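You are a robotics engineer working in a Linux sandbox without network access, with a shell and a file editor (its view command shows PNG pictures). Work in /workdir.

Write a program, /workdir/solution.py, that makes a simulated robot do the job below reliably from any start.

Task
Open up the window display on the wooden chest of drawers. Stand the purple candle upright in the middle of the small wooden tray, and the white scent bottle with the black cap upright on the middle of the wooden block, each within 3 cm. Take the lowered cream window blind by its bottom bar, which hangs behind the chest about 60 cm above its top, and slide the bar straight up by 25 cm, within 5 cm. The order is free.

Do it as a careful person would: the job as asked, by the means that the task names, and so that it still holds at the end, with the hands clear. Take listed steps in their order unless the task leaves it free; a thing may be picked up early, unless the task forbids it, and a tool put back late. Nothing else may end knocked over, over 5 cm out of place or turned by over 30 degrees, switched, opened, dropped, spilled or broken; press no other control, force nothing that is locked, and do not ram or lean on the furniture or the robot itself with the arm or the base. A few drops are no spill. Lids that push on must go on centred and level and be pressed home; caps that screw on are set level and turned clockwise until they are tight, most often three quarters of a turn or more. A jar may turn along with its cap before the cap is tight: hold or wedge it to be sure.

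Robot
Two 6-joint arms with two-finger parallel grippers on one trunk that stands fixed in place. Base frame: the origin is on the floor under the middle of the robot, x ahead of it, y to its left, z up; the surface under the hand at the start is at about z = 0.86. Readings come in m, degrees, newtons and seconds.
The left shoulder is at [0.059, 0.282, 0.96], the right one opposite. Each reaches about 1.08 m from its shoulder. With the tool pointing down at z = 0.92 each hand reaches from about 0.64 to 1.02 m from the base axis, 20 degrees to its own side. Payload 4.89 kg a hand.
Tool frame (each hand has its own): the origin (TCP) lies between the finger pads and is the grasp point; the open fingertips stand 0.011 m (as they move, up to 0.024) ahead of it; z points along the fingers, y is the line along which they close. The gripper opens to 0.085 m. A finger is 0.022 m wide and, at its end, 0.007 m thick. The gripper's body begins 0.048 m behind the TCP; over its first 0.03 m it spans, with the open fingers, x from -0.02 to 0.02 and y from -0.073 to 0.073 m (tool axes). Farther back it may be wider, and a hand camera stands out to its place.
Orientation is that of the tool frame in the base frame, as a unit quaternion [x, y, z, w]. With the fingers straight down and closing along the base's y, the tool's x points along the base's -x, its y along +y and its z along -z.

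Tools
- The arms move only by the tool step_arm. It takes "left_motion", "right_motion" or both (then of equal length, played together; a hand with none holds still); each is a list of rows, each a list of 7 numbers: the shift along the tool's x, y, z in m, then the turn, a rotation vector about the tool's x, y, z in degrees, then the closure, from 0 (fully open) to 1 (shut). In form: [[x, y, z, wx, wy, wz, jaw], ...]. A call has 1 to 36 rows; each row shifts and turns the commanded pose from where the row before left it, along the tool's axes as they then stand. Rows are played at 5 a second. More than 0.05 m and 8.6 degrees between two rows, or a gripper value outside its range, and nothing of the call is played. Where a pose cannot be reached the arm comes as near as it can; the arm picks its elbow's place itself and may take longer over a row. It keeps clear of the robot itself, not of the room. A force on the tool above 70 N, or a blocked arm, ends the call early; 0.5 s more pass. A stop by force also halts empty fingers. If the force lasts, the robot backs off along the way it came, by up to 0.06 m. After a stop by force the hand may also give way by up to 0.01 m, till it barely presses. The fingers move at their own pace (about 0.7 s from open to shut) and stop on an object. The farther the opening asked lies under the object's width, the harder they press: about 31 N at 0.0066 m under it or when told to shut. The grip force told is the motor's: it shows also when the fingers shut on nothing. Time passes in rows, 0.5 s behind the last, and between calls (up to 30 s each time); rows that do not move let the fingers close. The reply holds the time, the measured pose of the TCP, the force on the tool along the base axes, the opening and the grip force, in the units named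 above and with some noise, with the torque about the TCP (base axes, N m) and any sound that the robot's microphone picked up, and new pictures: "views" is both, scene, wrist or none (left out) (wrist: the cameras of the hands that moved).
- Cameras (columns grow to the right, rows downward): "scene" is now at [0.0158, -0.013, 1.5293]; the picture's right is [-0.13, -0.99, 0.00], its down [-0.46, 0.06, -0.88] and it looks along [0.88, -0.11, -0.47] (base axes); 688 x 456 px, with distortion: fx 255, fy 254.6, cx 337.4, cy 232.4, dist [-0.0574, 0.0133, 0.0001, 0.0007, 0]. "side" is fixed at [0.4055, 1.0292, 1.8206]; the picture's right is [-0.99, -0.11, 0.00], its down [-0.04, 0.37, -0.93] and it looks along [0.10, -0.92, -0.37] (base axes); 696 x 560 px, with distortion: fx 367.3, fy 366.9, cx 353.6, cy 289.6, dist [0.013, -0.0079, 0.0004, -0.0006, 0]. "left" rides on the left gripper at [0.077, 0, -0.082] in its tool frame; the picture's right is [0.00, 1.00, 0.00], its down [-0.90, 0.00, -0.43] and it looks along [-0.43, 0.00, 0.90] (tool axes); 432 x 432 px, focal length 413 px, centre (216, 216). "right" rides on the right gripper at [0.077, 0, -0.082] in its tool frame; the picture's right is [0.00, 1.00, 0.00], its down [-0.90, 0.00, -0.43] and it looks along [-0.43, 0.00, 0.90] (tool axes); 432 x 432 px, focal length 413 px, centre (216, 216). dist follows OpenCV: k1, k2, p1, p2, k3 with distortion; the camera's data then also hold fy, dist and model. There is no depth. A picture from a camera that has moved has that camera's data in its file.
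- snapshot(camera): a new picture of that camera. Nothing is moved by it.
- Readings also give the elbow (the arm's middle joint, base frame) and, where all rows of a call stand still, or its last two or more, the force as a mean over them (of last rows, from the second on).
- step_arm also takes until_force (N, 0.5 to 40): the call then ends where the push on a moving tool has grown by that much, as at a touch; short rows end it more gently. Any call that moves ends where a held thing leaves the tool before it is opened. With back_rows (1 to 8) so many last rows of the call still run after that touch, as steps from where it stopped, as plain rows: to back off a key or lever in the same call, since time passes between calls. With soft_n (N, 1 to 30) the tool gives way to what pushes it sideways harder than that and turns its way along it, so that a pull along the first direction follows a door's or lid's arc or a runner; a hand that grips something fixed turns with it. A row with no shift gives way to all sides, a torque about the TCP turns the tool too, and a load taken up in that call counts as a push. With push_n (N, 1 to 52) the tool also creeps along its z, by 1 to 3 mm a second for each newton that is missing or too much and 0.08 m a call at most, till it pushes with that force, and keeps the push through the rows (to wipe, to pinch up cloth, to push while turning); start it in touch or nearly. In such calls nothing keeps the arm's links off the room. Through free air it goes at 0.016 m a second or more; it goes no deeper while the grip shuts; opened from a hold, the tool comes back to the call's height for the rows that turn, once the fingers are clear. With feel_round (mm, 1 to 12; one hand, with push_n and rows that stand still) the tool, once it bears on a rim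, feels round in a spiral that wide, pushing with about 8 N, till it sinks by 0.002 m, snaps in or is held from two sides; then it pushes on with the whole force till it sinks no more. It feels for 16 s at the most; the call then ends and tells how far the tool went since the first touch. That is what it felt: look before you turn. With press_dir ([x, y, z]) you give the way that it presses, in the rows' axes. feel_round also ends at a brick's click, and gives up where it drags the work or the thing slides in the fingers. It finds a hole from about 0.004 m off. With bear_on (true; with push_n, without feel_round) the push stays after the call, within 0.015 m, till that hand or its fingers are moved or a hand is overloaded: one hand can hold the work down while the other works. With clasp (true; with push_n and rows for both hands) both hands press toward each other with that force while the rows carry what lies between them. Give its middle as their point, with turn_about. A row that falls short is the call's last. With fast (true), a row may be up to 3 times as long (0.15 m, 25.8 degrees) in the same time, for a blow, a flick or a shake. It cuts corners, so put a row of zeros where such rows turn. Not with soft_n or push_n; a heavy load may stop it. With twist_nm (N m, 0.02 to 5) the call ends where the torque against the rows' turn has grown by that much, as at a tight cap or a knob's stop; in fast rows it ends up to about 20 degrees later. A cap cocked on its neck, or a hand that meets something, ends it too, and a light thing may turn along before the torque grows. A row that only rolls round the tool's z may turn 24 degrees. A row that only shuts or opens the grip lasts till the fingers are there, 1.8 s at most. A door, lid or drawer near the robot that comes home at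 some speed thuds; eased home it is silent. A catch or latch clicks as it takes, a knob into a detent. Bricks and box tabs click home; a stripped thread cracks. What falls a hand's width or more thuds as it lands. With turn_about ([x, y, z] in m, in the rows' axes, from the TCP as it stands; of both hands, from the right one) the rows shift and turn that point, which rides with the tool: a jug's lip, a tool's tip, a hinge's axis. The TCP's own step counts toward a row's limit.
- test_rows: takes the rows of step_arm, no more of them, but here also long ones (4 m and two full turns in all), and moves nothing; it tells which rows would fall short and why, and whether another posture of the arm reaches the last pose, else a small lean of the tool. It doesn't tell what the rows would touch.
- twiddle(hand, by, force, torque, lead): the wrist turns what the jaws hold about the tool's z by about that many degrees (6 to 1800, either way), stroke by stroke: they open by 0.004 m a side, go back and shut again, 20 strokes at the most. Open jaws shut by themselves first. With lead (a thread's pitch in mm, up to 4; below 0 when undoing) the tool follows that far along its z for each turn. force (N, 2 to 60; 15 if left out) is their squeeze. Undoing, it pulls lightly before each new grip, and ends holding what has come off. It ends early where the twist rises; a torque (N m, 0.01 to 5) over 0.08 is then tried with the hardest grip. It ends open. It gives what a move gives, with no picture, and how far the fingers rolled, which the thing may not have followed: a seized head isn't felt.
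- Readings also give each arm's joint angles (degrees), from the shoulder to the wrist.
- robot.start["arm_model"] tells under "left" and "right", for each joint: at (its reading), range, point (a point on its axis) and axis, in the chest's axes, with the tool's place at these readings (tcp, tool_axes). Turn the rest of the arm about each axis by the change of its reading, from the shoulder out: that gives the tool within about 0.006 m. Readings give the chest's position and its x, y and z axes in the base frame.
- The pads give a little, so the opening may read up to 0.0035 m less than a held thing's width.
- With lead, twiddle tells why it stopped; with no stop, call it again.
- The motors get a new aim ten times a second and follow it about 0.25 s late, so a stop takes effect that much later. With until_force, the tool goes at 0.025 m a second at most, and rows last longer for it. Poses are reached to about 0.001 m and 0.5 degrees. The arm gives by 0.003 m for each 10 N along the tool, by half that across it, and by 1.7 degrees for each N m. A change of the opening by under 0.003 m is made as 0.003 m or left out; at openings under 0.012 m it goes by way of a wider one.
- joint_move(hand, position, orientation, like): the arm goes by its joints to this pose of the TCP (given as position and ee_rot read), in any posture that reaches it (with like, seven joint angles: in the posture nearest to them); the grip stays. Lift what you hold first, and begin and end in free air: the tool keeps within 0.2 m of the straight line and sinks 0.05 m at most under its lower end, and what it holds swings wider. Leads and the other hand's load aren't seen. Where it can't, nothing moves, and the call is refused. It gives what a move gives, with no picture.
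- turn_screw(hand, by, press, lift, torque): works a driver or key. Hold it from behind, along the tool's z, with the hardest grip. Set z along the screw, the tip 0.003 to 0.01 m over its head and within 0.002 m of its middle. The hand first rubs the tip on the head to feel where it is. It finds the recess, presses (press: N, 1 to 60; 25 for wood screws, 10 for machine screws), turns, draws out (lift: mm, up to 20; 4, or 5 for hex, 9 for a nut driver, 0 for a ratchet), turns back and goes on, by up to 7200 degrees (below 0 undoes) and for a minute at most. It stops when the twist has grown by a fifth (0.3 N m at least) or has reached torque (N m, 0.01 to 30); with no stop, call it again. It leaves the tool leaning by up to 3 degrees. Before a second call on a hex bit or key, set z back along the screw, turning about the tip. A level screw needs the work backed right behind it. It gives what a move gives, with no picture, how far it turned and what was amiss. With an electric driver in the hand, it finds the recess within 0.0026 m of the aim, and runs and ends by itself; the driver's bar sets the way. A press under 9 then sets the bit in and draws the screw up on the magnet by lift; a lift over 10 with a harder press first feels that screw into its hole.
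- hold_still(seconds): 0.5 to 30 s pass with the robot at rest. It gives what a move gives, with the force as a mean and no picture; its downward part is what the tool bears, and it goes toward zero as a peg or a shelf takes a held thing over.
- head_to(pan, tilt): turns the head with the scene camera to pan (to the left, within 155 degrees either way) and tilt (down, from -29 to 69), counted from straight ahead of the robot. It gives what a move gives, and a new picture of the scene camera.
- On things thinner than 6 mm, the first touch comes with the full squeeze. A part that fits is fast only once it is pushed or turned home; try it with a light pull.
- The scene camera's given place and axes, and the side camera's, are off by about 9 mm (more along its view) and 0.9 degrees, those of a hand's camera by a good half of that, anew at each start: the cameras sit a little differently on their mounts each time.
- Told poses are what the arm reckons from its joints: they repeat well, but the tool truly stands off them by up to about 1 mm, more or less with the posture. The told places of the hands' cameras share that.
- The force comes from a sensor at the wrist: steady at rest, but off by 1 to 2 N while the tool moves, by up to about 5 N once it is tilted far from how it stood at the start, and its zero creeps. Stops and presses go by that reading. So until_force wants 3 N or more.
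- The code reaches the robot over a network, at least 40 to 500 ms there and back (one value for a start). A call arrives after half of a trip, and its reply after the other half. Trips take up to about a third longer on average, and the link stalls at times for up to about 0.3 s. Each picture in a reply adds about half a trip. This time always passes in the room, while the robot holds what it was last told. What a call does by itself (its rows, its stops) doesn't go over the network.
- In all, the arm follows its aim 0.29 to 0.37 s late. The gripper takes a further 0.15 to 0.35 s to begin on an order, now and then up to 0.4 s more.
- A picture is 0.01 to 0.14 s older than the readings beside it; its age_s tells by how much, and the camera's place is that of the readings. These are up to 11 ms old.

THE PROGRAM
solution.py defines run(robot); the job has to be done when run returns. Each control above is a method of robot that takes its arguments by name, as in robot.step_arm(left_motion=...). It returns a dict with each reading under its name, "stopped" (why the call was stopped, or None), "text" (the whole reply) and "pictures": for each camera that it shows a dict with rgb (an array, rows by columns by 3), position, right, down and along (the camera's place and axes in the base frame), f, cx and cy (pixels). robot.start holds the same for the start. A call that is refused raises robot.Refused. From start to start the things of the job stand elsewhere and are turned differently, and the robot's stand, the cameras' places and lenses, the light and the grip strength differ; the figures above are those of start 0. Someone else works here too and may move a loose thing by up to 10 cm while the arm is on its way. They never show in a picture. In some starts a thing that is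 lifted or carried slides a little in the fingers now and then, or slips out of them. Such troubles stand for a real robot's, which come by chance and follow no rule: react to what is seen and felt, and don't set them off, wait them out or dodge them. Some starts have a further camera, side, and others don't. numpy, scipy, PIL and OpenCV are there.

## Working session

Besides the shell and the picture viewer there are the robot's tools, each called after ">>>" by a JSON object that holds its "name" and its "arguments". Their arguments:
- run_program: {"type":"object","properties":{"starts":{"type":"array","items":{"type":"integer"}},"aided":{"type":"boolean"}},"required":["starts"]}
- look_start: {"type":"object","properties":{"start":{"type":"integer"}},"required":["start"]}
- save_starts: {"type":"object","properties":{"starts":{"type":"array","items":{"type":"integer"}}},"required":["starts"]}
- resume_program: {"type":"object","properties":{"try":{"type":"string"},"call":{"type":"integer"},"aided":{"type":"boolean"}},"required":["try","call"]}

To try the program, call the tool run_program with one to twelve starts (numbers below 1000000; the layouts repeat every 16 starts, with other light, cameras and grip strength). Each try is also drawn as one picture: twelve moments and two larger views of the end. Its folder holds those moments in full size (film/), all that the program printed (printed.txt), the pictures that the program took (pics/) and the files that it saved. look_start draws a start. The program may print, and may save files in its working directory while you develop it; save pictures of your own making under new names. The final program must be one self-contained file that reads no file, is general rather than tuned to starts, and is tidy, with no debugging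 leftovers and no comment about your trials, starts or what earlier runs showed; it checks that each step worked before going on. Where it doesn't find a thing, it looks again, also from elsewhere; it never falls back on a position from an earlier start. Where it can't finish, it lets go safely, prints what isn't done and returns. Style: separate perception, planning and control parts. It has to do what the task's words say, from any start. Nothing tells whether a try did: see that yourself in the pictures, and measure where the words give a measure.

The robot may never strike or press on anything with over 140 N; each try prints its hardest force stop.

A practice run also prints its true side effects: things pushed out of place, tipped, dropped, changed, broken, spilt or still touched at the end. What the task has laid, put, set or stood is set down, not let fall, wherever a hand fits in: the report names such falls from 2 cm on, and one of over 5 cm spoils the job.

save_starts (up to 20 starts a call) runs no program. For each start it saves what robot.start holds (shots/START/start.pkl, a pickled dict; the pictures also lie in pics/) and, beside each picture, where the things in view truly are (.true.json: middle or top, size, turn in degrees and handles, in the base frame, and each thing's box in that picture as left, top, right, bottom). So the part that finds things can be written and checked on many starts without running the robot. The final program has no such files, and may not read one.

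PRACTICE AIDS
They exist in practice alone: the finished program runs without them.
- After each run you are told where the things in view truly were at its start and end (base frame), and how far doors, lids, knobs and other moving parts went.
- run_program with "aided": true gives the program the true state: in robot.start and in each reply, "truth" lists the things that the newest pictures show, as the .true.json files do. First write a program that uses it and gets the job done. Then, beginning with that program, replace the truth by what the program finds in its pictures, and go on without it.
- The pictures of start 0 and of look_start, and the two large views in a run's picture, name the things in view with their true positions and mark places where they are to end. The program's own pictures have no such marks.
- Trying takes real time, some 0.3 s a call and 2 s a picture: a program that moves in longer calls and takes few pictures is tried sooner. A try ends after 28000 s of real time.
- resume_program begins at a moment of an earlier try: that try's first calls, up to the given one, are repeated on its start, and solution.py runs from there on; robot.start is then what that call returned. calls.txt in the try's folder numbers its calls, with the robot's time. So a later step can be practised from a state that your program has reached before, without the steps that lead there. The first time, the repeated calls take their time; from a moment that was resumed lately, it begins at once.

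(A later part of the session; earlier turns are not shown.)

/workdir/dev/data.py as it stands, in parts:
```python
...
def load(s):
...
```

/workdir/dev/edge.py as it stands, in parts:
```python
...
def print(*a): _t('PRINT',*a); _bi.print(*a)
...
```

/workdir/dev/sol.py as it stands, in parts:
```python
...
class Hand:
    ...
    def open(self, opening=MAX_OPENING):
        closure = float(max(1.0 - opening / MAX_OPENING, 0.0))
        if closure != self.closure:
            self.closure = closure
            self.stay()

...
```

>>> {"name": "run_program", "arguments": {"starts": [1000,1001,1002,1003,1004,1005,1006,1007,1008,1009,1010,1011]}}

```text
start 1000: the program ran to its end; ended at 157 s after 64 calls; force stops 0; side effects: none; picture: runs/019_start1000/film.png
truly, at the start (base frame, m): scented candle middle [0.369, 0.408, 0.902], turned 26.0 degrees; day report tray middle [0.588, 0.34, 0.872], turned 90.0 degrees; sealed scent bottle middle [0.367, 0.18, 0.925], turned 146.0 degrees; wooden riser block middle [0.594, 0.116, 0.905], turned 2.0 degrees; right window blind bar middle [0.669, 0.25, 1.485], slid to 0.0 (shut 0.0, open 0.875); scatter cushion middle [0.468, -0.219, 0.918]
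truly, at the end (base frame, m): scented candle middle [0.585, 0.34, 0.906], turned -48.0 degrees; day report tray middle [0.588, 0.34, 0.872], turned 90.0 degrees; sealed scent bottle middle [0.592, 0.117, 1.015], turned 180.0 degrees; wooden riser block middle [0.594, 0.116, 0.905], turned 2.0 degrees; right window blind bar middle [0.669, 0.25, 1.737], slid to 0.2518 (shut 0.0, open 0.875)
truly, parts that move: right window blind bar slides from 0 (shut) to 875 (open) mm: 0 at the start, 0 to 251.8 on the way, 251.8 at the end; knee s drawer slides from 0 (shut) to 296 (open) mm: 0 at the start, 0 to 0 on the way, 0 at the end; ankle s drawer slides from 0 (shut) to 296 (open) mm: 0 at the start, 0 to 0 on the way, 0 at the end; wool s drawer slides from 0 (shut) to 296 (open) mm: 0 at the start, 0 to 0 on the way, 0 at the end; wool m drawer slides from 0 (shut) to 296 (open) mm: 0 at the start, 0 to 0 on the way, 0 at the end
The blind is up, the candle stands in the tray and the bottle on the block.

start 1001: the program ran to its end; ended at 134 s after 63 calls; force stops 0; side effects: none; picture: runs/019_start1001/film.png
truly, at the start (base frame, m): scented candle middle [0.392, 0.402, 0.902], turned 140.0 degrees; day report tray middle [0.57, 0.271, 0.872], turned -93.0 degrees; sealed scent bottle middle [0.338, 0.149, 0.925], turned 16.0 degrees; wooden riser block middle [0.487, 0.044, 0.905], turned 15.0 degrees; right window blind bar middle [0.669, 0.25, 1.485], slid to 0.0 (shut 0.0, open 0.875); scatter cushion middle [0.468, -0.219, 0.918]
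truly, at the end (base frame, m): scented candle middle [0.57, 0.268, 0.906], turned 73.0 degrees; day report tray middle [0.57, 0.271, 0.872], turned -93.0 degrees; sealed scent bottle middle [0.486, 0.042, 1.015], turned -1.0 degrees; wooden riser block middle [0.487, 0.044, 0.905], turned 15.0 degrees; right window blind bar middle [0.669, 0.25, 1.737], slid to 0.2523 (shut 0.0, open 0.875)
truly, parts that move: right window blind bar slides from 0 (shut) to 875 (open) mm: 0 at the start, 0 to 252.3 on the way, 252.3 at the end; knee s drawer slides from 0 (shut) to 296 (open) mm: 0 at the start, 0 to 0 on the way, 0 at the end; ankle s drawer slides from 0 (shut) to 296 (open) mm: 0 at the start, 0 to 0 on the way, 0 at the end; knee m drawer slides from 0 (shut) to 296 (open) mm: 0 at the start, 0 to 0 on the way, 0 at the end; wool s drawer slides from 0 (shut) to 296 (open) mm: 0 at the start, 0 to 0 on the way, 0 at the end; wool m drawer slides from 0 (shut) to 296 (open) mm: 0 at the start, 0 to 0 on the way, 0 at the end
The blind is up, the candle stands in the tray and the bottle on the block.

start 1002: the program ran to its end; ended at 154 s after 63 calls; force stops 0; side effects: none; picture: runs/019_start1002/film.png
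truly, at the start (base frame, m): scented candle middle [0.393, 0.345, 0.902], turned -115.0 degrees; day report tray middle [0.605, 0.339, 0.872], turned 93.0 degrees; sealed scent bottle middle [0.437, -0.001, 0.925], turned 41.0 degrees; wooden riser block middle [0.635, 0.124, 0.905], turned 26.0 degrees; right window blind bar middle [0.719, 0.25, 1.485], slid to 0.0 (shut 0.0, open 0.875); scatter cushion middle [0.518, -0.219, 0.918]
truly, at the end (base frame, m): scented candle middle [0.604, 0.34, 0.906], turned -124.0 degrees; day report tray middle [0.605, 0.339, 0.872], turned 93.0 degrees; sealed scent bottle middle [0.635, 0.125, 1.015], turned 0.0 degrees; wooden riser block middle [0.635, 0.124, 0.905], turned 26.0 degrees; right window blind bar middle [0.719, 0.25, 1.736], slid to 0.2514 (shut 0.0, open 0.875)
truly, parts that move: right window blind bar slides from 0 (shut) to 875 (open) mm: 0 at the start, 0 to 251.4 on the way, 251.4 at the end; knee s drawer slides from 0 (shut) to 296 (open) mm: 0 at the start, 0 to 0 on the way, 0 at the end; wool s drawer slides from 0 (shut) to 296 (open) mm: 0 at the start, 0 to 0 on the way, 0 at the end; knee m drawer slides from 0 (shut) to 296 (open) mm: 0 at the start, 0 to 0 on the way, 0 at the end; sport s drawer slides from 0 (shut) to 296 (open) mm: 0 at the start, 0 to 0 on the way, 0 at the end; wool m drawer slides from 0 (shut) to 296 (open) mm: 0 at the start, 0 to 0 on the way, 0 at the end
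The blind is up, the candle stands in the tray and the bottle on the block.

start 1003: the program ran to its end; ended at 151 s after 63 calls; force stops 0; side effects: none; picture: runs/019_start1003/film.png
truly, at the start (base frame, m): scented candle middle [0.346, 0.248, 0.902], turned 93.0 degrees; day report tray middle [0.537, 0.292, 0.872], turned 62.0 degrees; sealed scent bottle middle [0.341, 0.024, 0.925], turned -6.0 degrees; wooden riser block middle [0.457, 0.068, 0.905], turned 0.0 degrees; right window blind bar middle [0.669, 0.25, 1.485], slid to 0.0 (shut 0.0, open 0.875); scatter cushion middle [0.468, -0.219, 0.918]
truly, at the end (base frame, m): scented candle middle [0.536, 0.295, 0.906], turned 97.0 degrees; day report tray middle [0.537, 0.292, 0.872], turned 62.0 degrees; sealed scent bottle middle [0.458, 0.071, 1.015], turned 0.0 degrees; wooden riser block middle [0.457, 0.068, 0.905], turned 0.0 degrees; right window blind bar middle [0.669, 0.25, 1.736], slid to 0.2512 (shut 0.0, open 0.875)
truly, parts that move: right window blind bar slides from 0 (shut) to 875 (open) mm: 0 at the start, 0 to 251.2 on the way, 251.2 at the end; knee s drawer slides from 0 (shut) to 296 (open) mm: 0 at the start, 0 to 0 on the way, 0 at the end; wool s drawer slides from 0 (shut) to 296 (open) mm: 0 at the start, 0 to 0 on the way, 0 at the end; wool m drawer slides from 0 (shut) to 296 (open) mm: 0 at the start, 0 to 0 on the way, 0 at the end; sport s drawer slides from 0 (shut) to 296 (open) mm: 0 at the start, 0 to 0 on the way, 0 at the end
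The blind is up, the candle stands in the tray and the bottle on the block.

start 1004: the program ran to its end; ended at 138 s after 63 calls; force stops 0; side effects: none; picture: runs/019_start1004/film.png
truly, at the start (base frame, m): scented candle middle [0.415, 0.335, 0.902], turned -170.0 degrees; day report tray middle [0.596, 0.274, 0.872], turned -110.0 degrees; sealed scent bottle middle [0.347, 0.084, 0.925], turned 26.0 degrees; wooden riser block middle [0.616, 0.029, 0.905], turned 68.0 degrees; right window blind bar middle [0.669, 0.2, 1.485], slid to 0.0 (shut 0.0, open 0.875); scatter cushion middle [0.468, -0.269, 0.918]; scatter cushion middle [0.468, 0.571, 0.918]
truly, at the end (base frame, m): scented candle middle [0.597, 0.275, 0.906], turned -168.0 degrees; day report tray middle [0.596, 0.274, 0.872], turned -110.0 degrees; sealed scent bottle middle [0.617, 0.028, 1.015], turned 0.0 degrees; wooden riser block middle [0.616, 0.029, 0.905], turned 68.0 degrees; right window blind bar middle [0.669, 0.2, 1.738], slid to 0.2534 (shut 0.0, open 0.875); scatter cushion middle [0.468, -0.269, 0.918]
truly, parts that move: right window blind bar slides from 0 (shut) to 875 (open) mm: 0 at the start, 0 to 253.4 on the way, 253.4 at the end; knee s drawer slides from 0 (shut) to 296 (open) mm: 0 at the start, 0 to 0 on the way, 0 at the end; wool s drawer slides from 0 (shut) to 296 (open) mm: 0 at the start, 0 to 0 on the way, 0 at the end; knee m drawer slides from 0 (shut) to 296 (open) mm: 0 at the start, 0 to 0 on the way, 0 at the end; wool m drawer slides from 0 (shut) to 296 (open) mm: 0 at the start, 0 to 0 on the way, 0 at the end
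The blind is up, the candle stands in the tray and the bottle on the block.

start 1005: the program ran to its end; ended at 534 s after 210 calls; force stops 0; side effects: report tray was pushed out of place; picture: runs/019_start1005/film.png
truly, at the start (base frame, m): scented candle middle [0.426, 0.108, 0.902], turned -10.0 degrees; day report tray middle [0.601, 0.223, 0.872], turned 168.0 degrees; sealed scent bottle middle [0.397, 0.001, 0.925], turned 141.0 degrees; wooden riser block middle [0.614, 0.035, 0.905], turned 2.0 degrees; right window blind bar middle [0.719, 0.25, 1.485], slid to 0.0 (shut 0.0, open 0.875); scatter cushion middle [0.518, -0.219, 0.918]
truly, at the end (base frame, m): scented candle middle [0.609, 0.293, 0.906], turned -9.0 degrees; day report tray middle [0.601, 0.289, 0.872], turned 137.0 degrees; sealed scent bottle middle [0.617, 0.035, 1.015], turned 90.0 degrees; wooden riser block middle [0.614, 0.035, 0.905], turned 2.0 degrees; right window blind bar middle [0.719, 0.25, 1.74], slid to 0.2553 (shut 0.0, open 0.875); scatter cushion middle [0.518, 0.621, 0.918]
truly, parts that move: right window blind bar slides from 0 (shut) to 875 (open) mm: 0 at the start, 0 to 255.3 on the way, 255.3 at the end; knee s drawer slides from 0 (shut) to 296 (open) mm: 0 at the start, 0 to 0 on the way, 0 at the end; wool s drawer slides from 0 (shut) to 296 (open) mm: 0 at the start, 0 to 0 on the way, 0 at the end; wool m drawer slides from 0 (shut) to 296 (open) mm: 0 at the start, 0 to 0 on the way, 0 at the end; sport s drawer slides from 0 (shut) to 296 (open) mm: 0 at the start, 0 to 0 on the way, 0 at the end
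Setback: the bottle slipped out; looking again.
Setback: the block isn't where it was; looking again.
Setback: the bottle slipped out; looking again.
The blind is up, the candle stands in the tray and the bottle on the block.

start 1006: the program ran to its end; ended at 145 s after 68 calls; force stops 0; side effects: none; picture: runs/019_start1006/film.png
truly, at the start (base frame, m): scented candle middle [0.435, 0.371, 0.902], turned 62.0 degrees; day report tray middle [0.646, 0.286, 0.872], turned 90.0 degrees; sealed scent bottle middle [0.459, 0.203, 0.925], turned 40.0 degrees; wooden riser block middle [0.657, 0.081, 0.905], turned 10.0 degrees; right window blind bar middle [0.769, 0.3, 1.485], slid to 0.0 (shut 0.0, open 0.875); scatter cushion middle [0.568, -0.169, 0.918]
truly, at the end (base frame, m): scented candle middle [0.646, 0.288, 0.906], turned 3.0 degrees; day report tray middle [0.646, 0.286, 0.872], turned 90.0 degrees; sealed scent bottle middle [0.656, 0.082, 1.015], turned 0.0 degrees; wooden riser block middle [0.657, 0.081, 0.905], turned 10.0 degrees; right window blind bar middle [0.769, 0.3, 1.737], slid to 0.2525 (shut 0.0, open 0.875)
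truly, parts that move: right window blind bar slides from 0 (shut) to 875 (open) mm: 0 at the start, 0 to 252.5 on the way, 252.5 at the end; knee s drawer slides from 0 (shut) to 296 (open) mm: 0 at the start, 0 to 0 on the way, 0 at the end; wool s drawer slides from 0 (shut) to 296 (open) mm: 0 at the start, 0 to 0 on the way, 0 at the end; knee m drawer slides from 0 (shut) to 296 (open) mm: 0 at the start, 0 to 0 on the way, 0 at the end; wool m drawer slides from 0 (shut) to 296 (open) mm: 0 at the start, 0 to 0 on the way, 0 at the end
The blind is up, the candle stands in the tray and the bottle on the block.

start 1007: the program ran to its end; ended at 235 s after 98 calls; force stops 0; side effects: none; picture: runs/019_start1007/film.png
truly, at the start (base frame, m): scented candle middle [0.541, 0.374, 0.902], turned -173.0 degrees; day report tray middle [0.681, 0.34, 0.872], turned 90.0 degrees; sealed scent bottle middle [0.377, 0.073, 0.925], turned -93.0 degrees; wooden riser block middle [0.606, 0.062, 0.905], turned 85.0 degrees; right window blind bar middle [0.719, 0.25, 1.485], slid to 0.0 (shut 0.0, open 0.875); scatter cushion middle [0.518, -0.219, 0.918]
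truly, at the end (base frame, m): scented candle middle [0.681, 0.338, 0.906], turned -180.0 degrees; day report tray middle [0.681, 0.34, 0.872], turned 90.0 degrees; sealed scent bottle middle [0.607, 0.06, 1.015], turned -100.0 degrees; wooden riser block middle [0.606, 0.062, 0.905], turned 85.0 degrees; right window blind bar middle [0.719, 0.25, 1.736], slid to 0.2511 (shut 0.0, open 0.875)
truly, parts that move: right window blind bar slides from 0 (shut) to 875 (open) mm: 0 at the start, 0 to 251.1 on the way, 251.1 at the end; knee s drawer slides from 0 (shut) to 296 (open) mm: 0 at the start, 0 to 0 on the way, 0 at the end; wool s drawer slides from 0 (shut) to 296 (open) mm: 0 at the start, 0 to 0 on the way, 0 at the end; wool m drawer slides from 0 (shut) to 296 (open) mm: 0 at the start, 0 to 0 on the way, 0 at the end; sport s drawer slides from 0 (shut) to 296 (open) mm: 0 at the start, 0 to 0 on the way, 0 at the end
Setback: the bottle slipped out; looking again.
The blind is up, the candle stands in the tray and the bottle on the block.

start 1008: the program ran to its end; ended at 154 s after 63 calls; force stops 0; side effects: none; picture: runs/019_start1008/film.png
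truly, at the start (base frame, m): scented candle middle [0.454, 0.333, 0.902], turned 16.0 degrees; day report tray middle [0.636, 0.242, 0.872], turned 156.0 degrees; sealed scent bottle middle [0.385, 0.129, 0.925], turned -32.0 degrees; wooden riser block middle [0.641, 0.035, 0.905], turned -118.0 degrees; right window blind bar middle [0.719, 0.25, 1.485], slid to 0.0 (shut 0.0, open 0.875); scatter cushion middle [0.518, -0.219, 0.918]
truly, at the end (base frame, m): scented candle middle [0.637, 0.242, 0.906], turned 19.0 degrees; day report tray middle [0.636, 0.242, 0.872], turned 156.0 degrees; sealed scent bottle middle [0.642, 0.037, 1.015], turned 0.0 degrees; wooden riser block middle [0.641, 0.035, 0.905], turned -118.0 degrees; right window blind bar middle [0.719, 0.25, 1.737], slid to 0.2525 (shut 0.0, open 0.875)
truly, parts that move: right window blind bar slides from 0 (shut) to 875 (open) mm: 0 at the start, 0 to 252.5 on the way, 252.5 at the end; knee s drawer slides from 0 (shut) to 296 (open) mm: 0 at the start, 0 to 0 on the way, 0 at the end; wool s drawer slides from 0 (shut) to 296 (open) mm: 0 at the start, 0 to 0 on the way, 0 at the end; ankle s drawer slides from 0 (shut) to 296 (open) mm: 0 at the start, 0 to 0 on the way, 0 at the end; knee m drawer slides from 0 (shut) to 296 (open) mm: 0 at the start, 0 to 0 on the way, 0 at the end; wool m drawer slides from 0 (shut) to 296 (open) mm: 0 at the start, 0 to 0 on the way, 0 at the end
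The blind is up, the candle stands in the tray and the bottle on the block.

start 1009: the program ran to its end; ended at 149 s after 65 calls; force stops 0; side effects: none; picture: runs/019_start1009/film.png
truly, at the start (base frame, m): scented candle middle [0.424, 0.391, 0.902], turned 81.0 degrees; day report tray middle [0.638, 0.382, 0.872], turned 174.0 degrees; sealed scent bottle middle [0.386, 0.27, 0.925], turned -8.0 degrees; wooden riser block middle [0.436, 0.084, 0.905], turned 101.0 degrees; right window blind bar middle [0.719, 0.3, 1.485], slid to 0.0 (shut 0.0, open 0.875); scatter cushion middle [0.518, -0.169, 0.918]
truly, at the end (base frame, m): scented candle middle [0.636, 0.382, 0.906], turned 100.0 degrees; day report tray middle [0.638, 0.382, 0.872], turned 174.0 degrees; sealed scent bottle middle [0.433, 0.083, 1.015], turned 0.0 degrees; wooden riser block middle [0.436, 0.084, 0.905], turned 101.0 degrees; right window blind bar middle [0.719, 0.3, 1.736], slid to 0.2514 (shut 0.0, open 0.875)
truly, parts that move: right window blind bar slides from 0 (shut) to 875 (open) mm: 0 at the start, 0 to 251.4 on the way, 251.4 at the end; knee s drawer slides from 0 (shut) to 296 (open) mm: 0 at the start, 0 to 0 on the way, 0 at the end; wool s drawer slides from 0 (shut) to 296 (open) mm: 0 at the start, 0 to 0 on the way, 0 at the end; ankle s drawer slides from 0 (shut) to 296 (open) mm: 0 at the start, 0 to 0 on the way, 0 at the end; knee m drawer slides from 0 (shut) to 296 (open) mm: 0 at the start, 0 to 0 on the way, 0 at the end
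The blind is up, the candle stands in the tray and the bottle on the block.

start 1010: the program ran to its end; ended at 487 s after 172 calls; force stops 0; side effects: none; picture: runs/019_start1010/film.png
truly, at the start (base frame, m): scented candle middle [0.515, 0.324, 0.902], turned 9.0 degrees; day report tray middle [0.69, 0.327, 0.872], turned 97.0 degrees; sealed scent bottle middle [0.474, 0.132, 0.925], turned 56.0 degrees; wooden riser block middle [0.674, 0.136, 0.905], turned 92.0 degrees; right window blind bar middle [0.769, 0.3, 1.485], slid to 0.0 (shut 0.0, open 0.875); scatter cushion middle [0.568, -0.169, 0.918]
truly, at the end (base frame, m): scented candle middle [0.699, 0.327, 0.906], turned 40.0 degrees; day report tray middle [0.691, 0.327, 0.872], turned 97.0 degrees; sealed scent bottle middle [0.676, 0.137, 1.015], turned 90.0 degrees; wooden riser block middle [0.674, 0.136, 0.905], turned 92.0 degrees; right window blind bar middle [0.769, 0.3, 1.739], slid to 0.2544 (shut 0.0, open 0.875); scatter cushion middle [0.568, 0.671, 0.918]
truly, parts that move: right window blind bar slides from 0 (shut) to 875 (open) mm: 0 at the start, 0 to 254.4 on the way, 254.4 at the end; knee s drawer slides from 0 (shut) to 296 (open) mm: 0 at the start, 0 to 0 on the way, 0 at the end; wool s drawer slides from 0 (shut) to 296 (open) mm: 0 at the start, 0 to 0 on the way, 0 at the end; wool m drawer slides from 0 (shut) to 296 (open) mm: 0 at the start, 0 to 0 on the way, 0 at the end; sport s drawer slides from 0 (shut) to 296 (open) mm: 0 at the start, 0 to 0 on the way, 0 at the end
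Setback: the candle slipped out; looking again.
Setback: the candle slipped out; looking again.
Setback: the candle slipped out; looking again.
Setback: the candle isn't where it was; looking again.
The blind is up, the candle stands in the tray and the bottle on the block.

start 1011: the program ran to its end; ended at 141 s after 64 calls; force stops 0; side effects: none; picture: runs/019_start1011/film.png
truly, at the start (base frame, m): scented candle middle [0.37, 0.284, 0.902], turned -78.0 degrees; day report tray middle [0.64, 0.324, 0.872], turned 11.0 degrees; sealed scent bottle middle [0.484, 0.283, 0.925], turned -11.0 degrees; wooden riser block middle [0.533, 0.123, 0.905], turned 20.0 degrees; right window blind bar middle [0.719, 0.25, 1.485], slid to 0.0 (shut 0.0, open 0.875); scatter cushion middle [0.518, -0.219, 0.918]
truly, at the end (base frame, m): scented candle middle [0.634, 0.327, 0.906], turned -72.0 degrees; day report tray middle [0.64, 0.324, 0.872], turned 11.0 degrees; sealed scent bottle middle [0.533, 0.126, 1.015], turned 1.0 degrees; wooden riser block middle [0.533, 0.123, 0.905], turned 20.0 degrees; right window blind bar middle [0.719, 0.25, 1.737], slid to 0.2521 (shut 0.0, open 0.875)
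truly, parts that move: right window blind bar slides from 0 (shut) to 875 (open) mm: 0 at the start, 0 to 252.1 on the way, 252.1 at the end; knee s drawer slides from 0 (shut) to 296 (open) mm: 0 at the start, 0 to 0 on the way, 0 at the end; wool s drawer slides from 0 (shut) to 296 (open) mm: 0 at the start, 0 to 0 on the way, 0 at the end; knee m drawer slides from 0 (shut) to 296 (open) mm: 0 at the start, 0 to 0 on the way, 0 at the end
The blind is up, the candle stands in the tray and the bottle on the block.
```

View /workdir/runs/019_start1005/film.png

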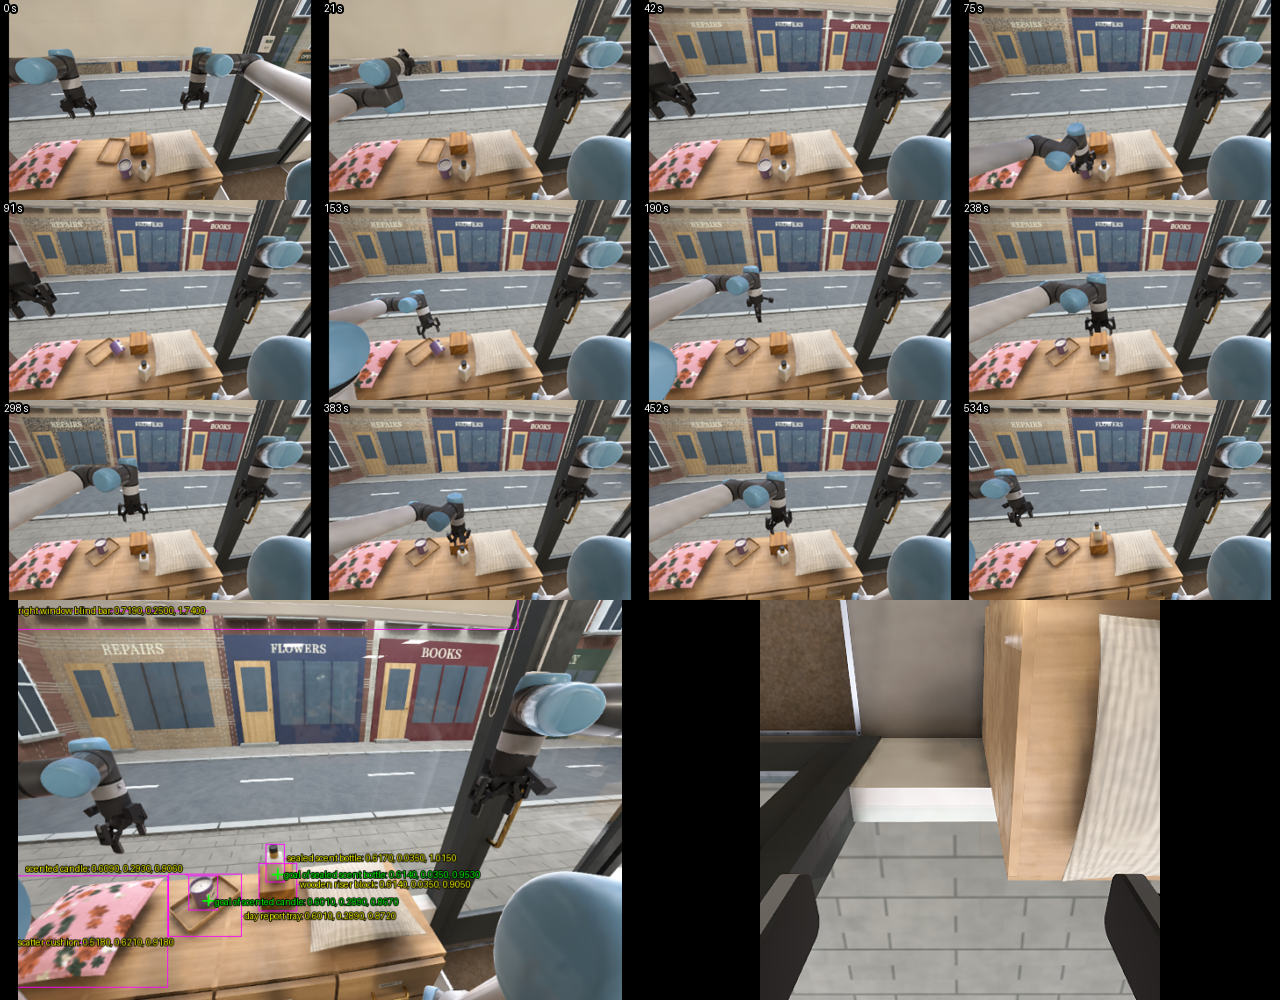

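```bash
cd /workdir; ls runs/019_start1005 runs/019_start1005/film; ls runs/019_start1005/pics | grep png | tr '\n' ' '; cat runs/019_start1005/printed.txt; awk '{printf "%s:%s%s ",$1,$2,($4=="step_arm"?"":$4)}' runs/019_start1005/calls.txt
```

```text
runs/019_start1005:
calls.txt
film
film.png
pics
printed.txt
solution.py

runs/019_start1005/film:
00_0s.png
01_21s.png
02_42s.png
03_75s.png
04_91s.png
05_153s.png
06_190s.png
07_238s.png
08_298s.png
09_383s.png
10_452s.png
11_534s.png
000_left.png 000_right.png 000_scene.png 000_side.png 004_left.png 005_left.png 007_left.png 023_left.png 025_left.png 028_left.png 030_left.png 033_left.png 036_left.png 039_left.png 047_left.png 055_left.png 057_left.png 060_left.png 062_left.png 065_left.png 067_left.png 070_left.png 074_left.png 081_left.png 088_left.png 090_left.png 093_left.png 095_left.png 097_left.png 100_left.png 102_left.png 107_left.png 109_left.png 121_left.png 123_left.png 126_left.png 128_left.png 130_left.png 132_left.png 135_left.png 137_left.png 139_left.png 141_left.png 144_left.png 147_left.png 149_left.png 152_left.png 154_left.png 156_left.png 158_left.png 161_left.png 163_left.png 165_left.png 167_left.png 170_left.png 174_left.png 176_left.png 186_left.png 188_left.png 191_left.png 193_left.png 195_left.png 197_left.png 200_left.png 202_left.png 204_left.png 206_left.png 208_left.png 213_left.png 215_left.png 220_left.png 227_left.png 229_left.png 232_left.png 234_left.png 237_left.png 239_left.png 241_left.png 243_left.png 245_left.png 248_left.png Setback: the bottle slipped out; looking again.
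Setback: the block isn't where it was; looking again.
Setback: the bottle slipped out; looking again.
The blind is up, the candle stands in the tray and the bottle on the block.
1:2.4 2:5.3 3:6.4 4:7.6 5:9.4 6:10.5 7:14.2 8:15.7 9:17.1 10:19.7 11:21.4 12:26.5 13:28.0 14:29.5 15:31.2 16:34.7 17:35.8 18:37.6 19:38.7 20:42.0 21:43.0 22:45.5 23:46.5 24:58.2 25:59.3 26:60.4test_rows 27:62.2 28:63.3 29:66.2 30:67.3 31:69.1 32:73.2 33:74.7 34:79.8 35:80.9 36:82.7 37:83.9 38:85.4 39:88.3 40:91.4 41:92.5 42:94.9 43:96.0 44:113.1 45:114.2 46:117.2 47:118.3 48:121.3 49:122.4 50:125.4 51:126.5 52:143.3 53:144.4 54:145.4test_rows 55:147.7 56:149.8 57:150.8 58:152.6 59:156.7 60:158.4 61:162.4 62:163.5 63:165.8 64:167.1 65:168.6 66:171.8 67:174.8 68:175.9 69:178.5 70:179.6 71:189.8 72:190.9 73:193.9 74:195.0 75:198.1 76:199.2 77:202.2 78:203.3 79:209.7 80:210.8 81:211.7test_rows 82:214.0 83:215.5 84:216.6 85:219.0 86:220.1 87:221.6 88:225.7 89:227.4 90:230.8 91:232.0 92:233.5 93:236.2 94:237.9 95:241.2 96:242.3 97:244.7 98:245.8 99:256.5 100:257.6 101:260.6 102:261.8 103:264.8 104:265.9 105:268.9 106:270.0 107:278.6 108:279.7 109:282.7 110:283.8 111:286.8 112:287.8 113:290.8 114:291.9 115:298.4 116:299.5 117:301.0 118:304.1 119:305.2 120:307.6 121:308.7 122:318.6 123:319.7 124:322.7 125:323.8 126:326.8 127:327.9 128:330.9 129:332.0 130:340.3 131:341.4 132:344.4 133:345.5 134:348.4 135:349.6 136:352.5 137:353.6 138:360.1 139:361.2 140:362.3test_rows 141:365.6 142:366.9 143:367.9 144:370.4 145:371.5 146:373.3 147:377.4 148:379.1 149:383.1 150:384.5 151:386.6 152:388.1 153:391.4 154:392.5 155:395.1 156:396.2 157:406.6 158:407.7 159:410.7 160:411.8 161:414.8 162:415.9 163:418.9 164:420.0 165:428.3 166:429.4 167:432.4 168:433.5 169:436.4 170:437.5 171:440.5 172:441.6 173:448.0 174:449.1 175:450.2test_rows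 176:452.1 177:453.6 178:454.7 179:457.0 180:458.1 181:459.7 182:463.8 183:465.3 184:470.5 185:471.6 186:474.2 187:475.9 188:477.7 189:479.2 190:482.7 191:483.8 192:486.1 193:487.2 194:497.3 195:498.6 196:499.7 197:502.1 198:503.2 199:506.2 200:507.3 201:510.2 202:511.3 203:520.0 204:521.1 205:524.1 206:525.2 207:528.2 208:529.4 209:532.4 210:533.5 
```

```bash
cd /workdir; python3 -c "
import cv2,glob,numpy as np,json
ns=['033','036','039','047','055','057']
ims=[cv2.imread(f'runs/019_start1005/pics/{n}_left.png') for n in ns]
for n,i in zip(ns,ims):
    cv2.putText(i,n,(5,20),0,.7,(0,0,255),2); j=json.load(open(f'runs/019_start1005/pics/{n}_left.json')); print(n,{k:j[k] for k in j if k in('position','along','down')})
cv2.imwrite('/tmp/m.png',np.vstack([np.hstack(ims[:3]),np.hstack(ims[3:])]))
"
```

```text
033 {'position': [0.4186, 0.2244, 1.2135], 'down': [0.9049, -0.0, 0.4257], 'along': [0.4257, 0.0073, -0.9048]}
036 {'position': [0.3661, 0.0677, 1.2122], 'down': [0.7684, 0.4742, 0.4298], 'along': [0.3656, 0.2259, -0.9029]}
039 {'position': [0.3666, 0.0672, 1.0888], 'down': [0.7684, 0.4741, 0.4299], 'along': [0.3658, 0.2258, -0.9029]}
047 {'position': [0.556, 0.1627, 1.0251], 'down': [0.5874, 0.6851, 0.4309], 'along': [0.2719, 0.3344, -0.9023]}
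055 {'position': [0.2708, 0.3185, 1.4313], 'down': [0.9041, 0.0025, 0.4272], 'along': [0.4272, -0.0012, -0.9041]}
057 {'position': [0.2706, 0.0791, 1.4298], 'down': [0.9036, 0.0013, 0.4284], 'along': [0.4284, 0.0039, -0.9036]}
```

View /tmp/m.png

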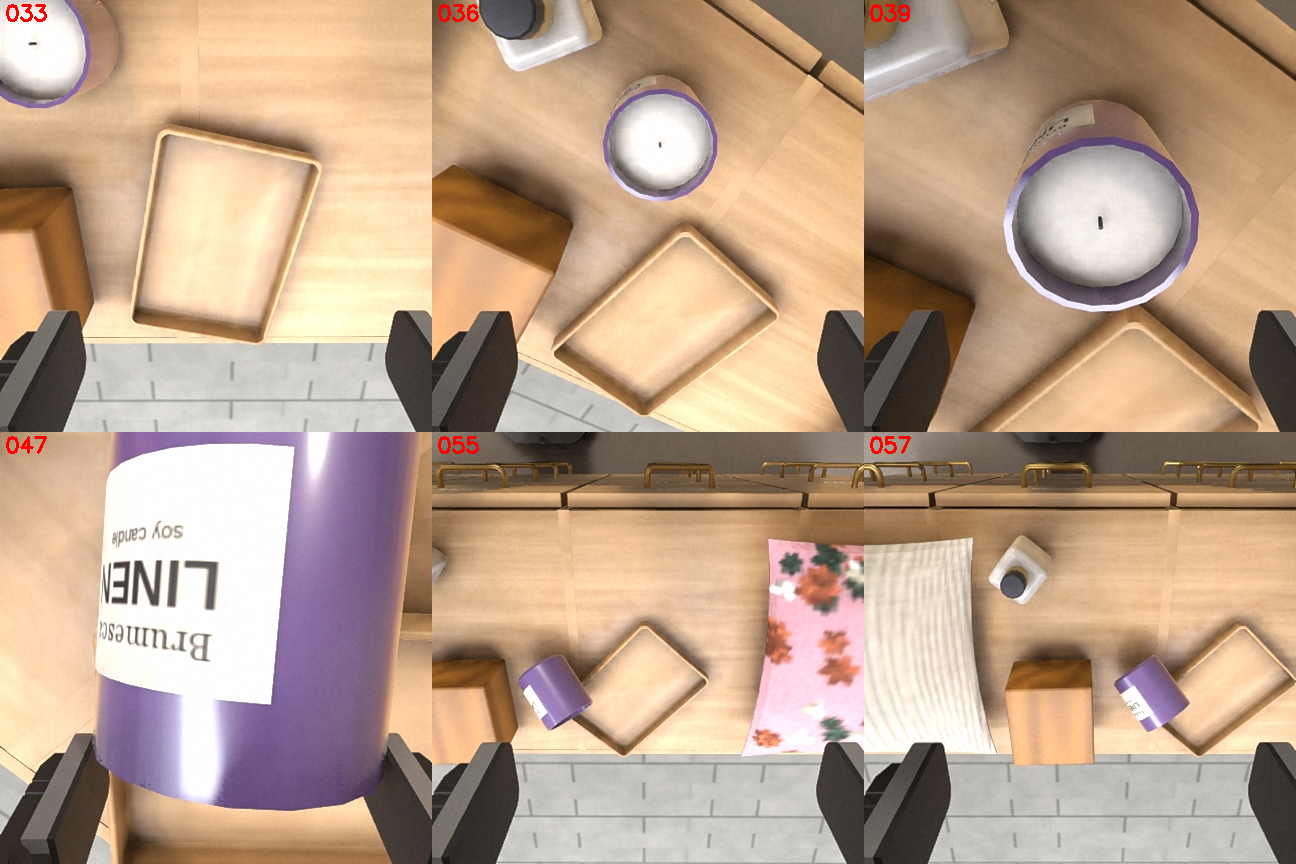

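```bash
cd /workdir; cat dev/slides.py | head -40; python3 - <<'E'
import glob,pickle,numpy as np,collections
cnt=collections.Counter(); n=0
for f in sorted(glob.glob('runs/0*/log.pkl')):
    try: L=pickle.load(open(f,'rb'))
    except Exception as e: continue
    if not any(x['r'].get('truth') for x in L): continue
    n+=1; last={}; held=False; ev=[]
    for x in L:
        for t in x['r'].get('truth',[]):
            k=t['name'].split()[-1]
            if k not in('tray','block','candle','bottle'): continue
            c=np.array(t['centre'])
            if k in last and np.linalg.norm(c-last[k][0])>.012:
                if k in('tray','block'): ev.append((k,last[k][1],x['n'],round(float(np.linalg.norm(c-last[k][0])),3)))
                elif abs(c[2]-last[k][0][2])<.002 and x['n']-last[k][1]<5 and x['r']['left_finger_force']<5: cnt[k]+=1
            last[k]=(c,x['n'])
    if ev: print(f.split('/')[1],ev)
print(n,'runs; loose things moved by others',cnt)
E
```

```text
import sys,glob,re,numpy as np
res=[]
for d in sorted(sum([glob.glob('/workdir/runs/'+g) for g in sys.argv[1].split(',')],[])):
    try: L=open(d+'/trace.txt').read().split('\n')
    except: continue
    plan=None
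    for i,l in enumerate(L):
        m=re.search(r'choose_plan (\w+) -> Plan\(w (\S+) pick .*?tilt (\d+).*?place P\(\[(.*?)\].*?tilt (\d+)',l)
        if m: plan=m
        if l.startswith('  lower') and plan:
            z=eval(re.search(r'\[(.*?)\]',L[i-1])[0])[2]; dz=(z-float(plan[4].split()[2]))*1000
            res.append((d[14:],plan[1][0],plan[2],int(plan[3]),int(plan[5]),round(dz,1)))
print(len(res)); print([r for r in res if r[5]>2.5 or r[5]<-3])
print('upright', len([r for r in res if r[3]==180 and r[4]==180]))Traceback (most recent call last):
  File "<stdin>", line 16, in <module>
KeyError: 'n'
```

```bash
cd /workdir; python3 - <<'E'
import glob,pickle,numpy as np,collections
cnt=collections.Counter(); n=0
for f in sorted(glob.glob('runs/0*/log.pkl')):
    try: L=pickle.load(open(f,'rb'))
    except Exception as e: continue
    if not any(x['r'].get('truth') for x in L) or 'n' not in L[0]: continue
    n+=1; last={}; held=False; ev=[]
    for x in L:
        for t in x['r'].get('truth',[]):
            k=t['name'].split()[-1]
            if k not in('tray','block','candle','bottle'): continue
            c=np.array(t['centre'])
            if k in last and np.linalg.norm(c-last[k][0])>.012:
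                if k in('tray','block'): ev.append((k,last[k][1],x['n'],round(float(np.linalg.norm(c-last[k][0])),3)))
                elif abs(c[2]-last[k][0][2])<.002 and x['n']-last[k][1]<5 and x['r']['left_finger_force']<5: cnt[k]+=1
            last[k]=(c,x['n'])
    if ev: print(f.split('/')[1],ev)
print(n,'runs; loose things moved by others',cnt)
E
python3 dev/slides.py '00*,01[0-6]*'; for f in runs/0*/printed.txt; do c=$(grep -c "slipped out" $f); echo -n "$c "; done
```

```text
008_start33 [('tray', 113, 121, 0.03)]
009_start36 [('tray', 30, 38, 0.047)]
011_start35 [('tray', 125, 130, 0.292), ('tray', 130, 136, 0.154)]
011_start41 [('tray', 127, 133, 0.38), ('tray', 133, 139, 0.218)]
011_start42 [('tray', 35, 43, 0.026)]
016_start68 [('tray', 30, 38, 0.051), ('tray', 104, 115, 0.052)]
016_start71 [('tray', 30, 38, 0.041), ('tray', 129, 140, 0.042)]
016_start73 [('tray', 30, 38, 0.031)]
016_start75 [('tray', 30, 38, 0.024)]
72 runs; loose things moved by others Counter({'candle': 8})
147
[('006_start0', 'b', '0.055', 180, 180, 9.3), ('006_start10', 'c', '0.076', 180, 180, 2.6), ('006_start10', 'b', '0.055', 180, 180, 5.5), ('007_start16', 'c', '0.076', 176, 180, 30.1), ('007_start17', 'b', '0.055', 134, 135, 4.2), ('007_start17', 'c', '0.076', 179, 180, 4.8), ('007_start17', 'c', '0.076', 137, 135, 3.8), ('007_start18', 'c', '0.076', 156, 180, 3.3), ('007_start19', 'b', '0.055', 135, 135, 3.9), ('008_start24', 'b', '0.055', 180, 180, 9.6), ('008_start29', 'b', '0.055', 180, 180, 14.7), ('008_start32', 'b', '0.055', 180, 180, 5.1), ('008_start33', 'c', '0.076', 165, 125, 4.8), ('009_start34', 'b', '0.055', 153, 115, 25.5), ('009_start38', 'c', '0.076', 154, 115, 9.2), ('009_start38', 'b', '0.055', 146, 125, 5.3), ('009_start39', 'b', '0.055', 146, 125, 3.5), ('009_start41',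 'b', '0.055', 136, 135, 2.9), ('009_start41', 'c', '0.076', 178, 180, 3.2), ('009_start41', 'c', '0.076', 178, 180, 2.7), ('011_start41', 'b', '0.055', 136, 135, 2.8), ('011_start42', 'c', '0.076', 156, 180, 4.0), ('011_start42', 'b', '0.055', 155, 115, 5.4), ('011_start43', 'c', '0.076', 179, 180, 4.0), ('011_start44', 'b', '0.055', 155, 115, 4.4), ('011_start44', 'c', '0.076', 155, 115, 5.2), ('013_start35', 'b', '0.055', 178, 180, -10.8), ('013_start41', 'c', '0.076', 178, 180, 2.9), ('013_start41', 'b', '0.055', 146, 125, 7.3), ('013_start45', 'b', '0.055', 180, 180, 6.0), ('013_start45', 'c', '0.076', 144, 125, 4.1), ('014_start51', 'b', '0.055', 161, 180, -8.2), ('014_start51', 'c', '0.076', 154, 115, 3.7), ('014_start51', 'b', '0.055', 155, 115, 11.6), ('014_start52', 'b', '0.055', 148, 125, 5.6), ('014_start52', 'c', '0.076', 133, 135, 3.4), ('014_start53', 'b', '0.055', 156, 115, 5.3), ('014_start54', 'c', '0.076', 142, 145, 24.2), ('014_start54', 'c', '0.076', 180, 180, 4.5), ('014_start54', 'b', '0.055', 167, 105, 5.3), ('014_start55', 'b', '0.055', 156, 115, 4.2), ('014_start55', 'c', '0.076', 123, 145, 5.8), ('015_start58', 'b', '0.055', 180, 180, 4.7), ('015_start60', 'b', '0.055', 180, 180, 4.3), ('015_start63', 'b', '0.055', 180, 180, 7.9), ('016_start73', 'c', '0.076', 180, 180, 2.7)]
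upright 74
0 0 0 0 0 0 0 0 0 0 0 0 0 0 0 0 0 1 0 1 0 0 0 0 0 0 0 0 0 0 0 0 0 1 2 0 2 0 0 0 0 1 2 2 0 2 0 0 0 0 0 0 0 0 1 1 0 0 0 0 0 0 0 1 0 0 0 0 0 0 0 1 0 0 0 0 0 0 1 0 0 0 0 0 0 0 1 2 1 0 0 0 0 0 0 0 2 0 1 0 0 3 0 
```

```bash
cd /workdir; ls runs/019_start1010/pics | grep png | tr '\n' ' ' | sed 's/_left.png//g'; python3 -c "
import cv2,glob,numpy as np,json
ns=['121','123','130','144','170','208']
ims=[cv2.imread(f'runs/019_start1005/pics/{n}_left.png') for n in ns]
for n,i in zip(ns,ims):
    cv2.putText(i,n,(5,20),0,.7,(0,0,255),2)
cv2.imwrite('/tmp/m.png',np.vstack([np.hstack(ims[:3]),np.hstack(ims[3:])]))
"
```

```text
000 000_right.png 000_scene.png 000_side.png 004 005 007 022 025 027 030 033 036 039 050 052 055 057 060 062 065 069 079 082 085 087 089 092 095 099 101 107 115 118 121 123 125 127 130 134 143 145 148 150 152 154 157 161 164 166 169 171 173 175 178 182 187 194 196 199 201 203 205 
```

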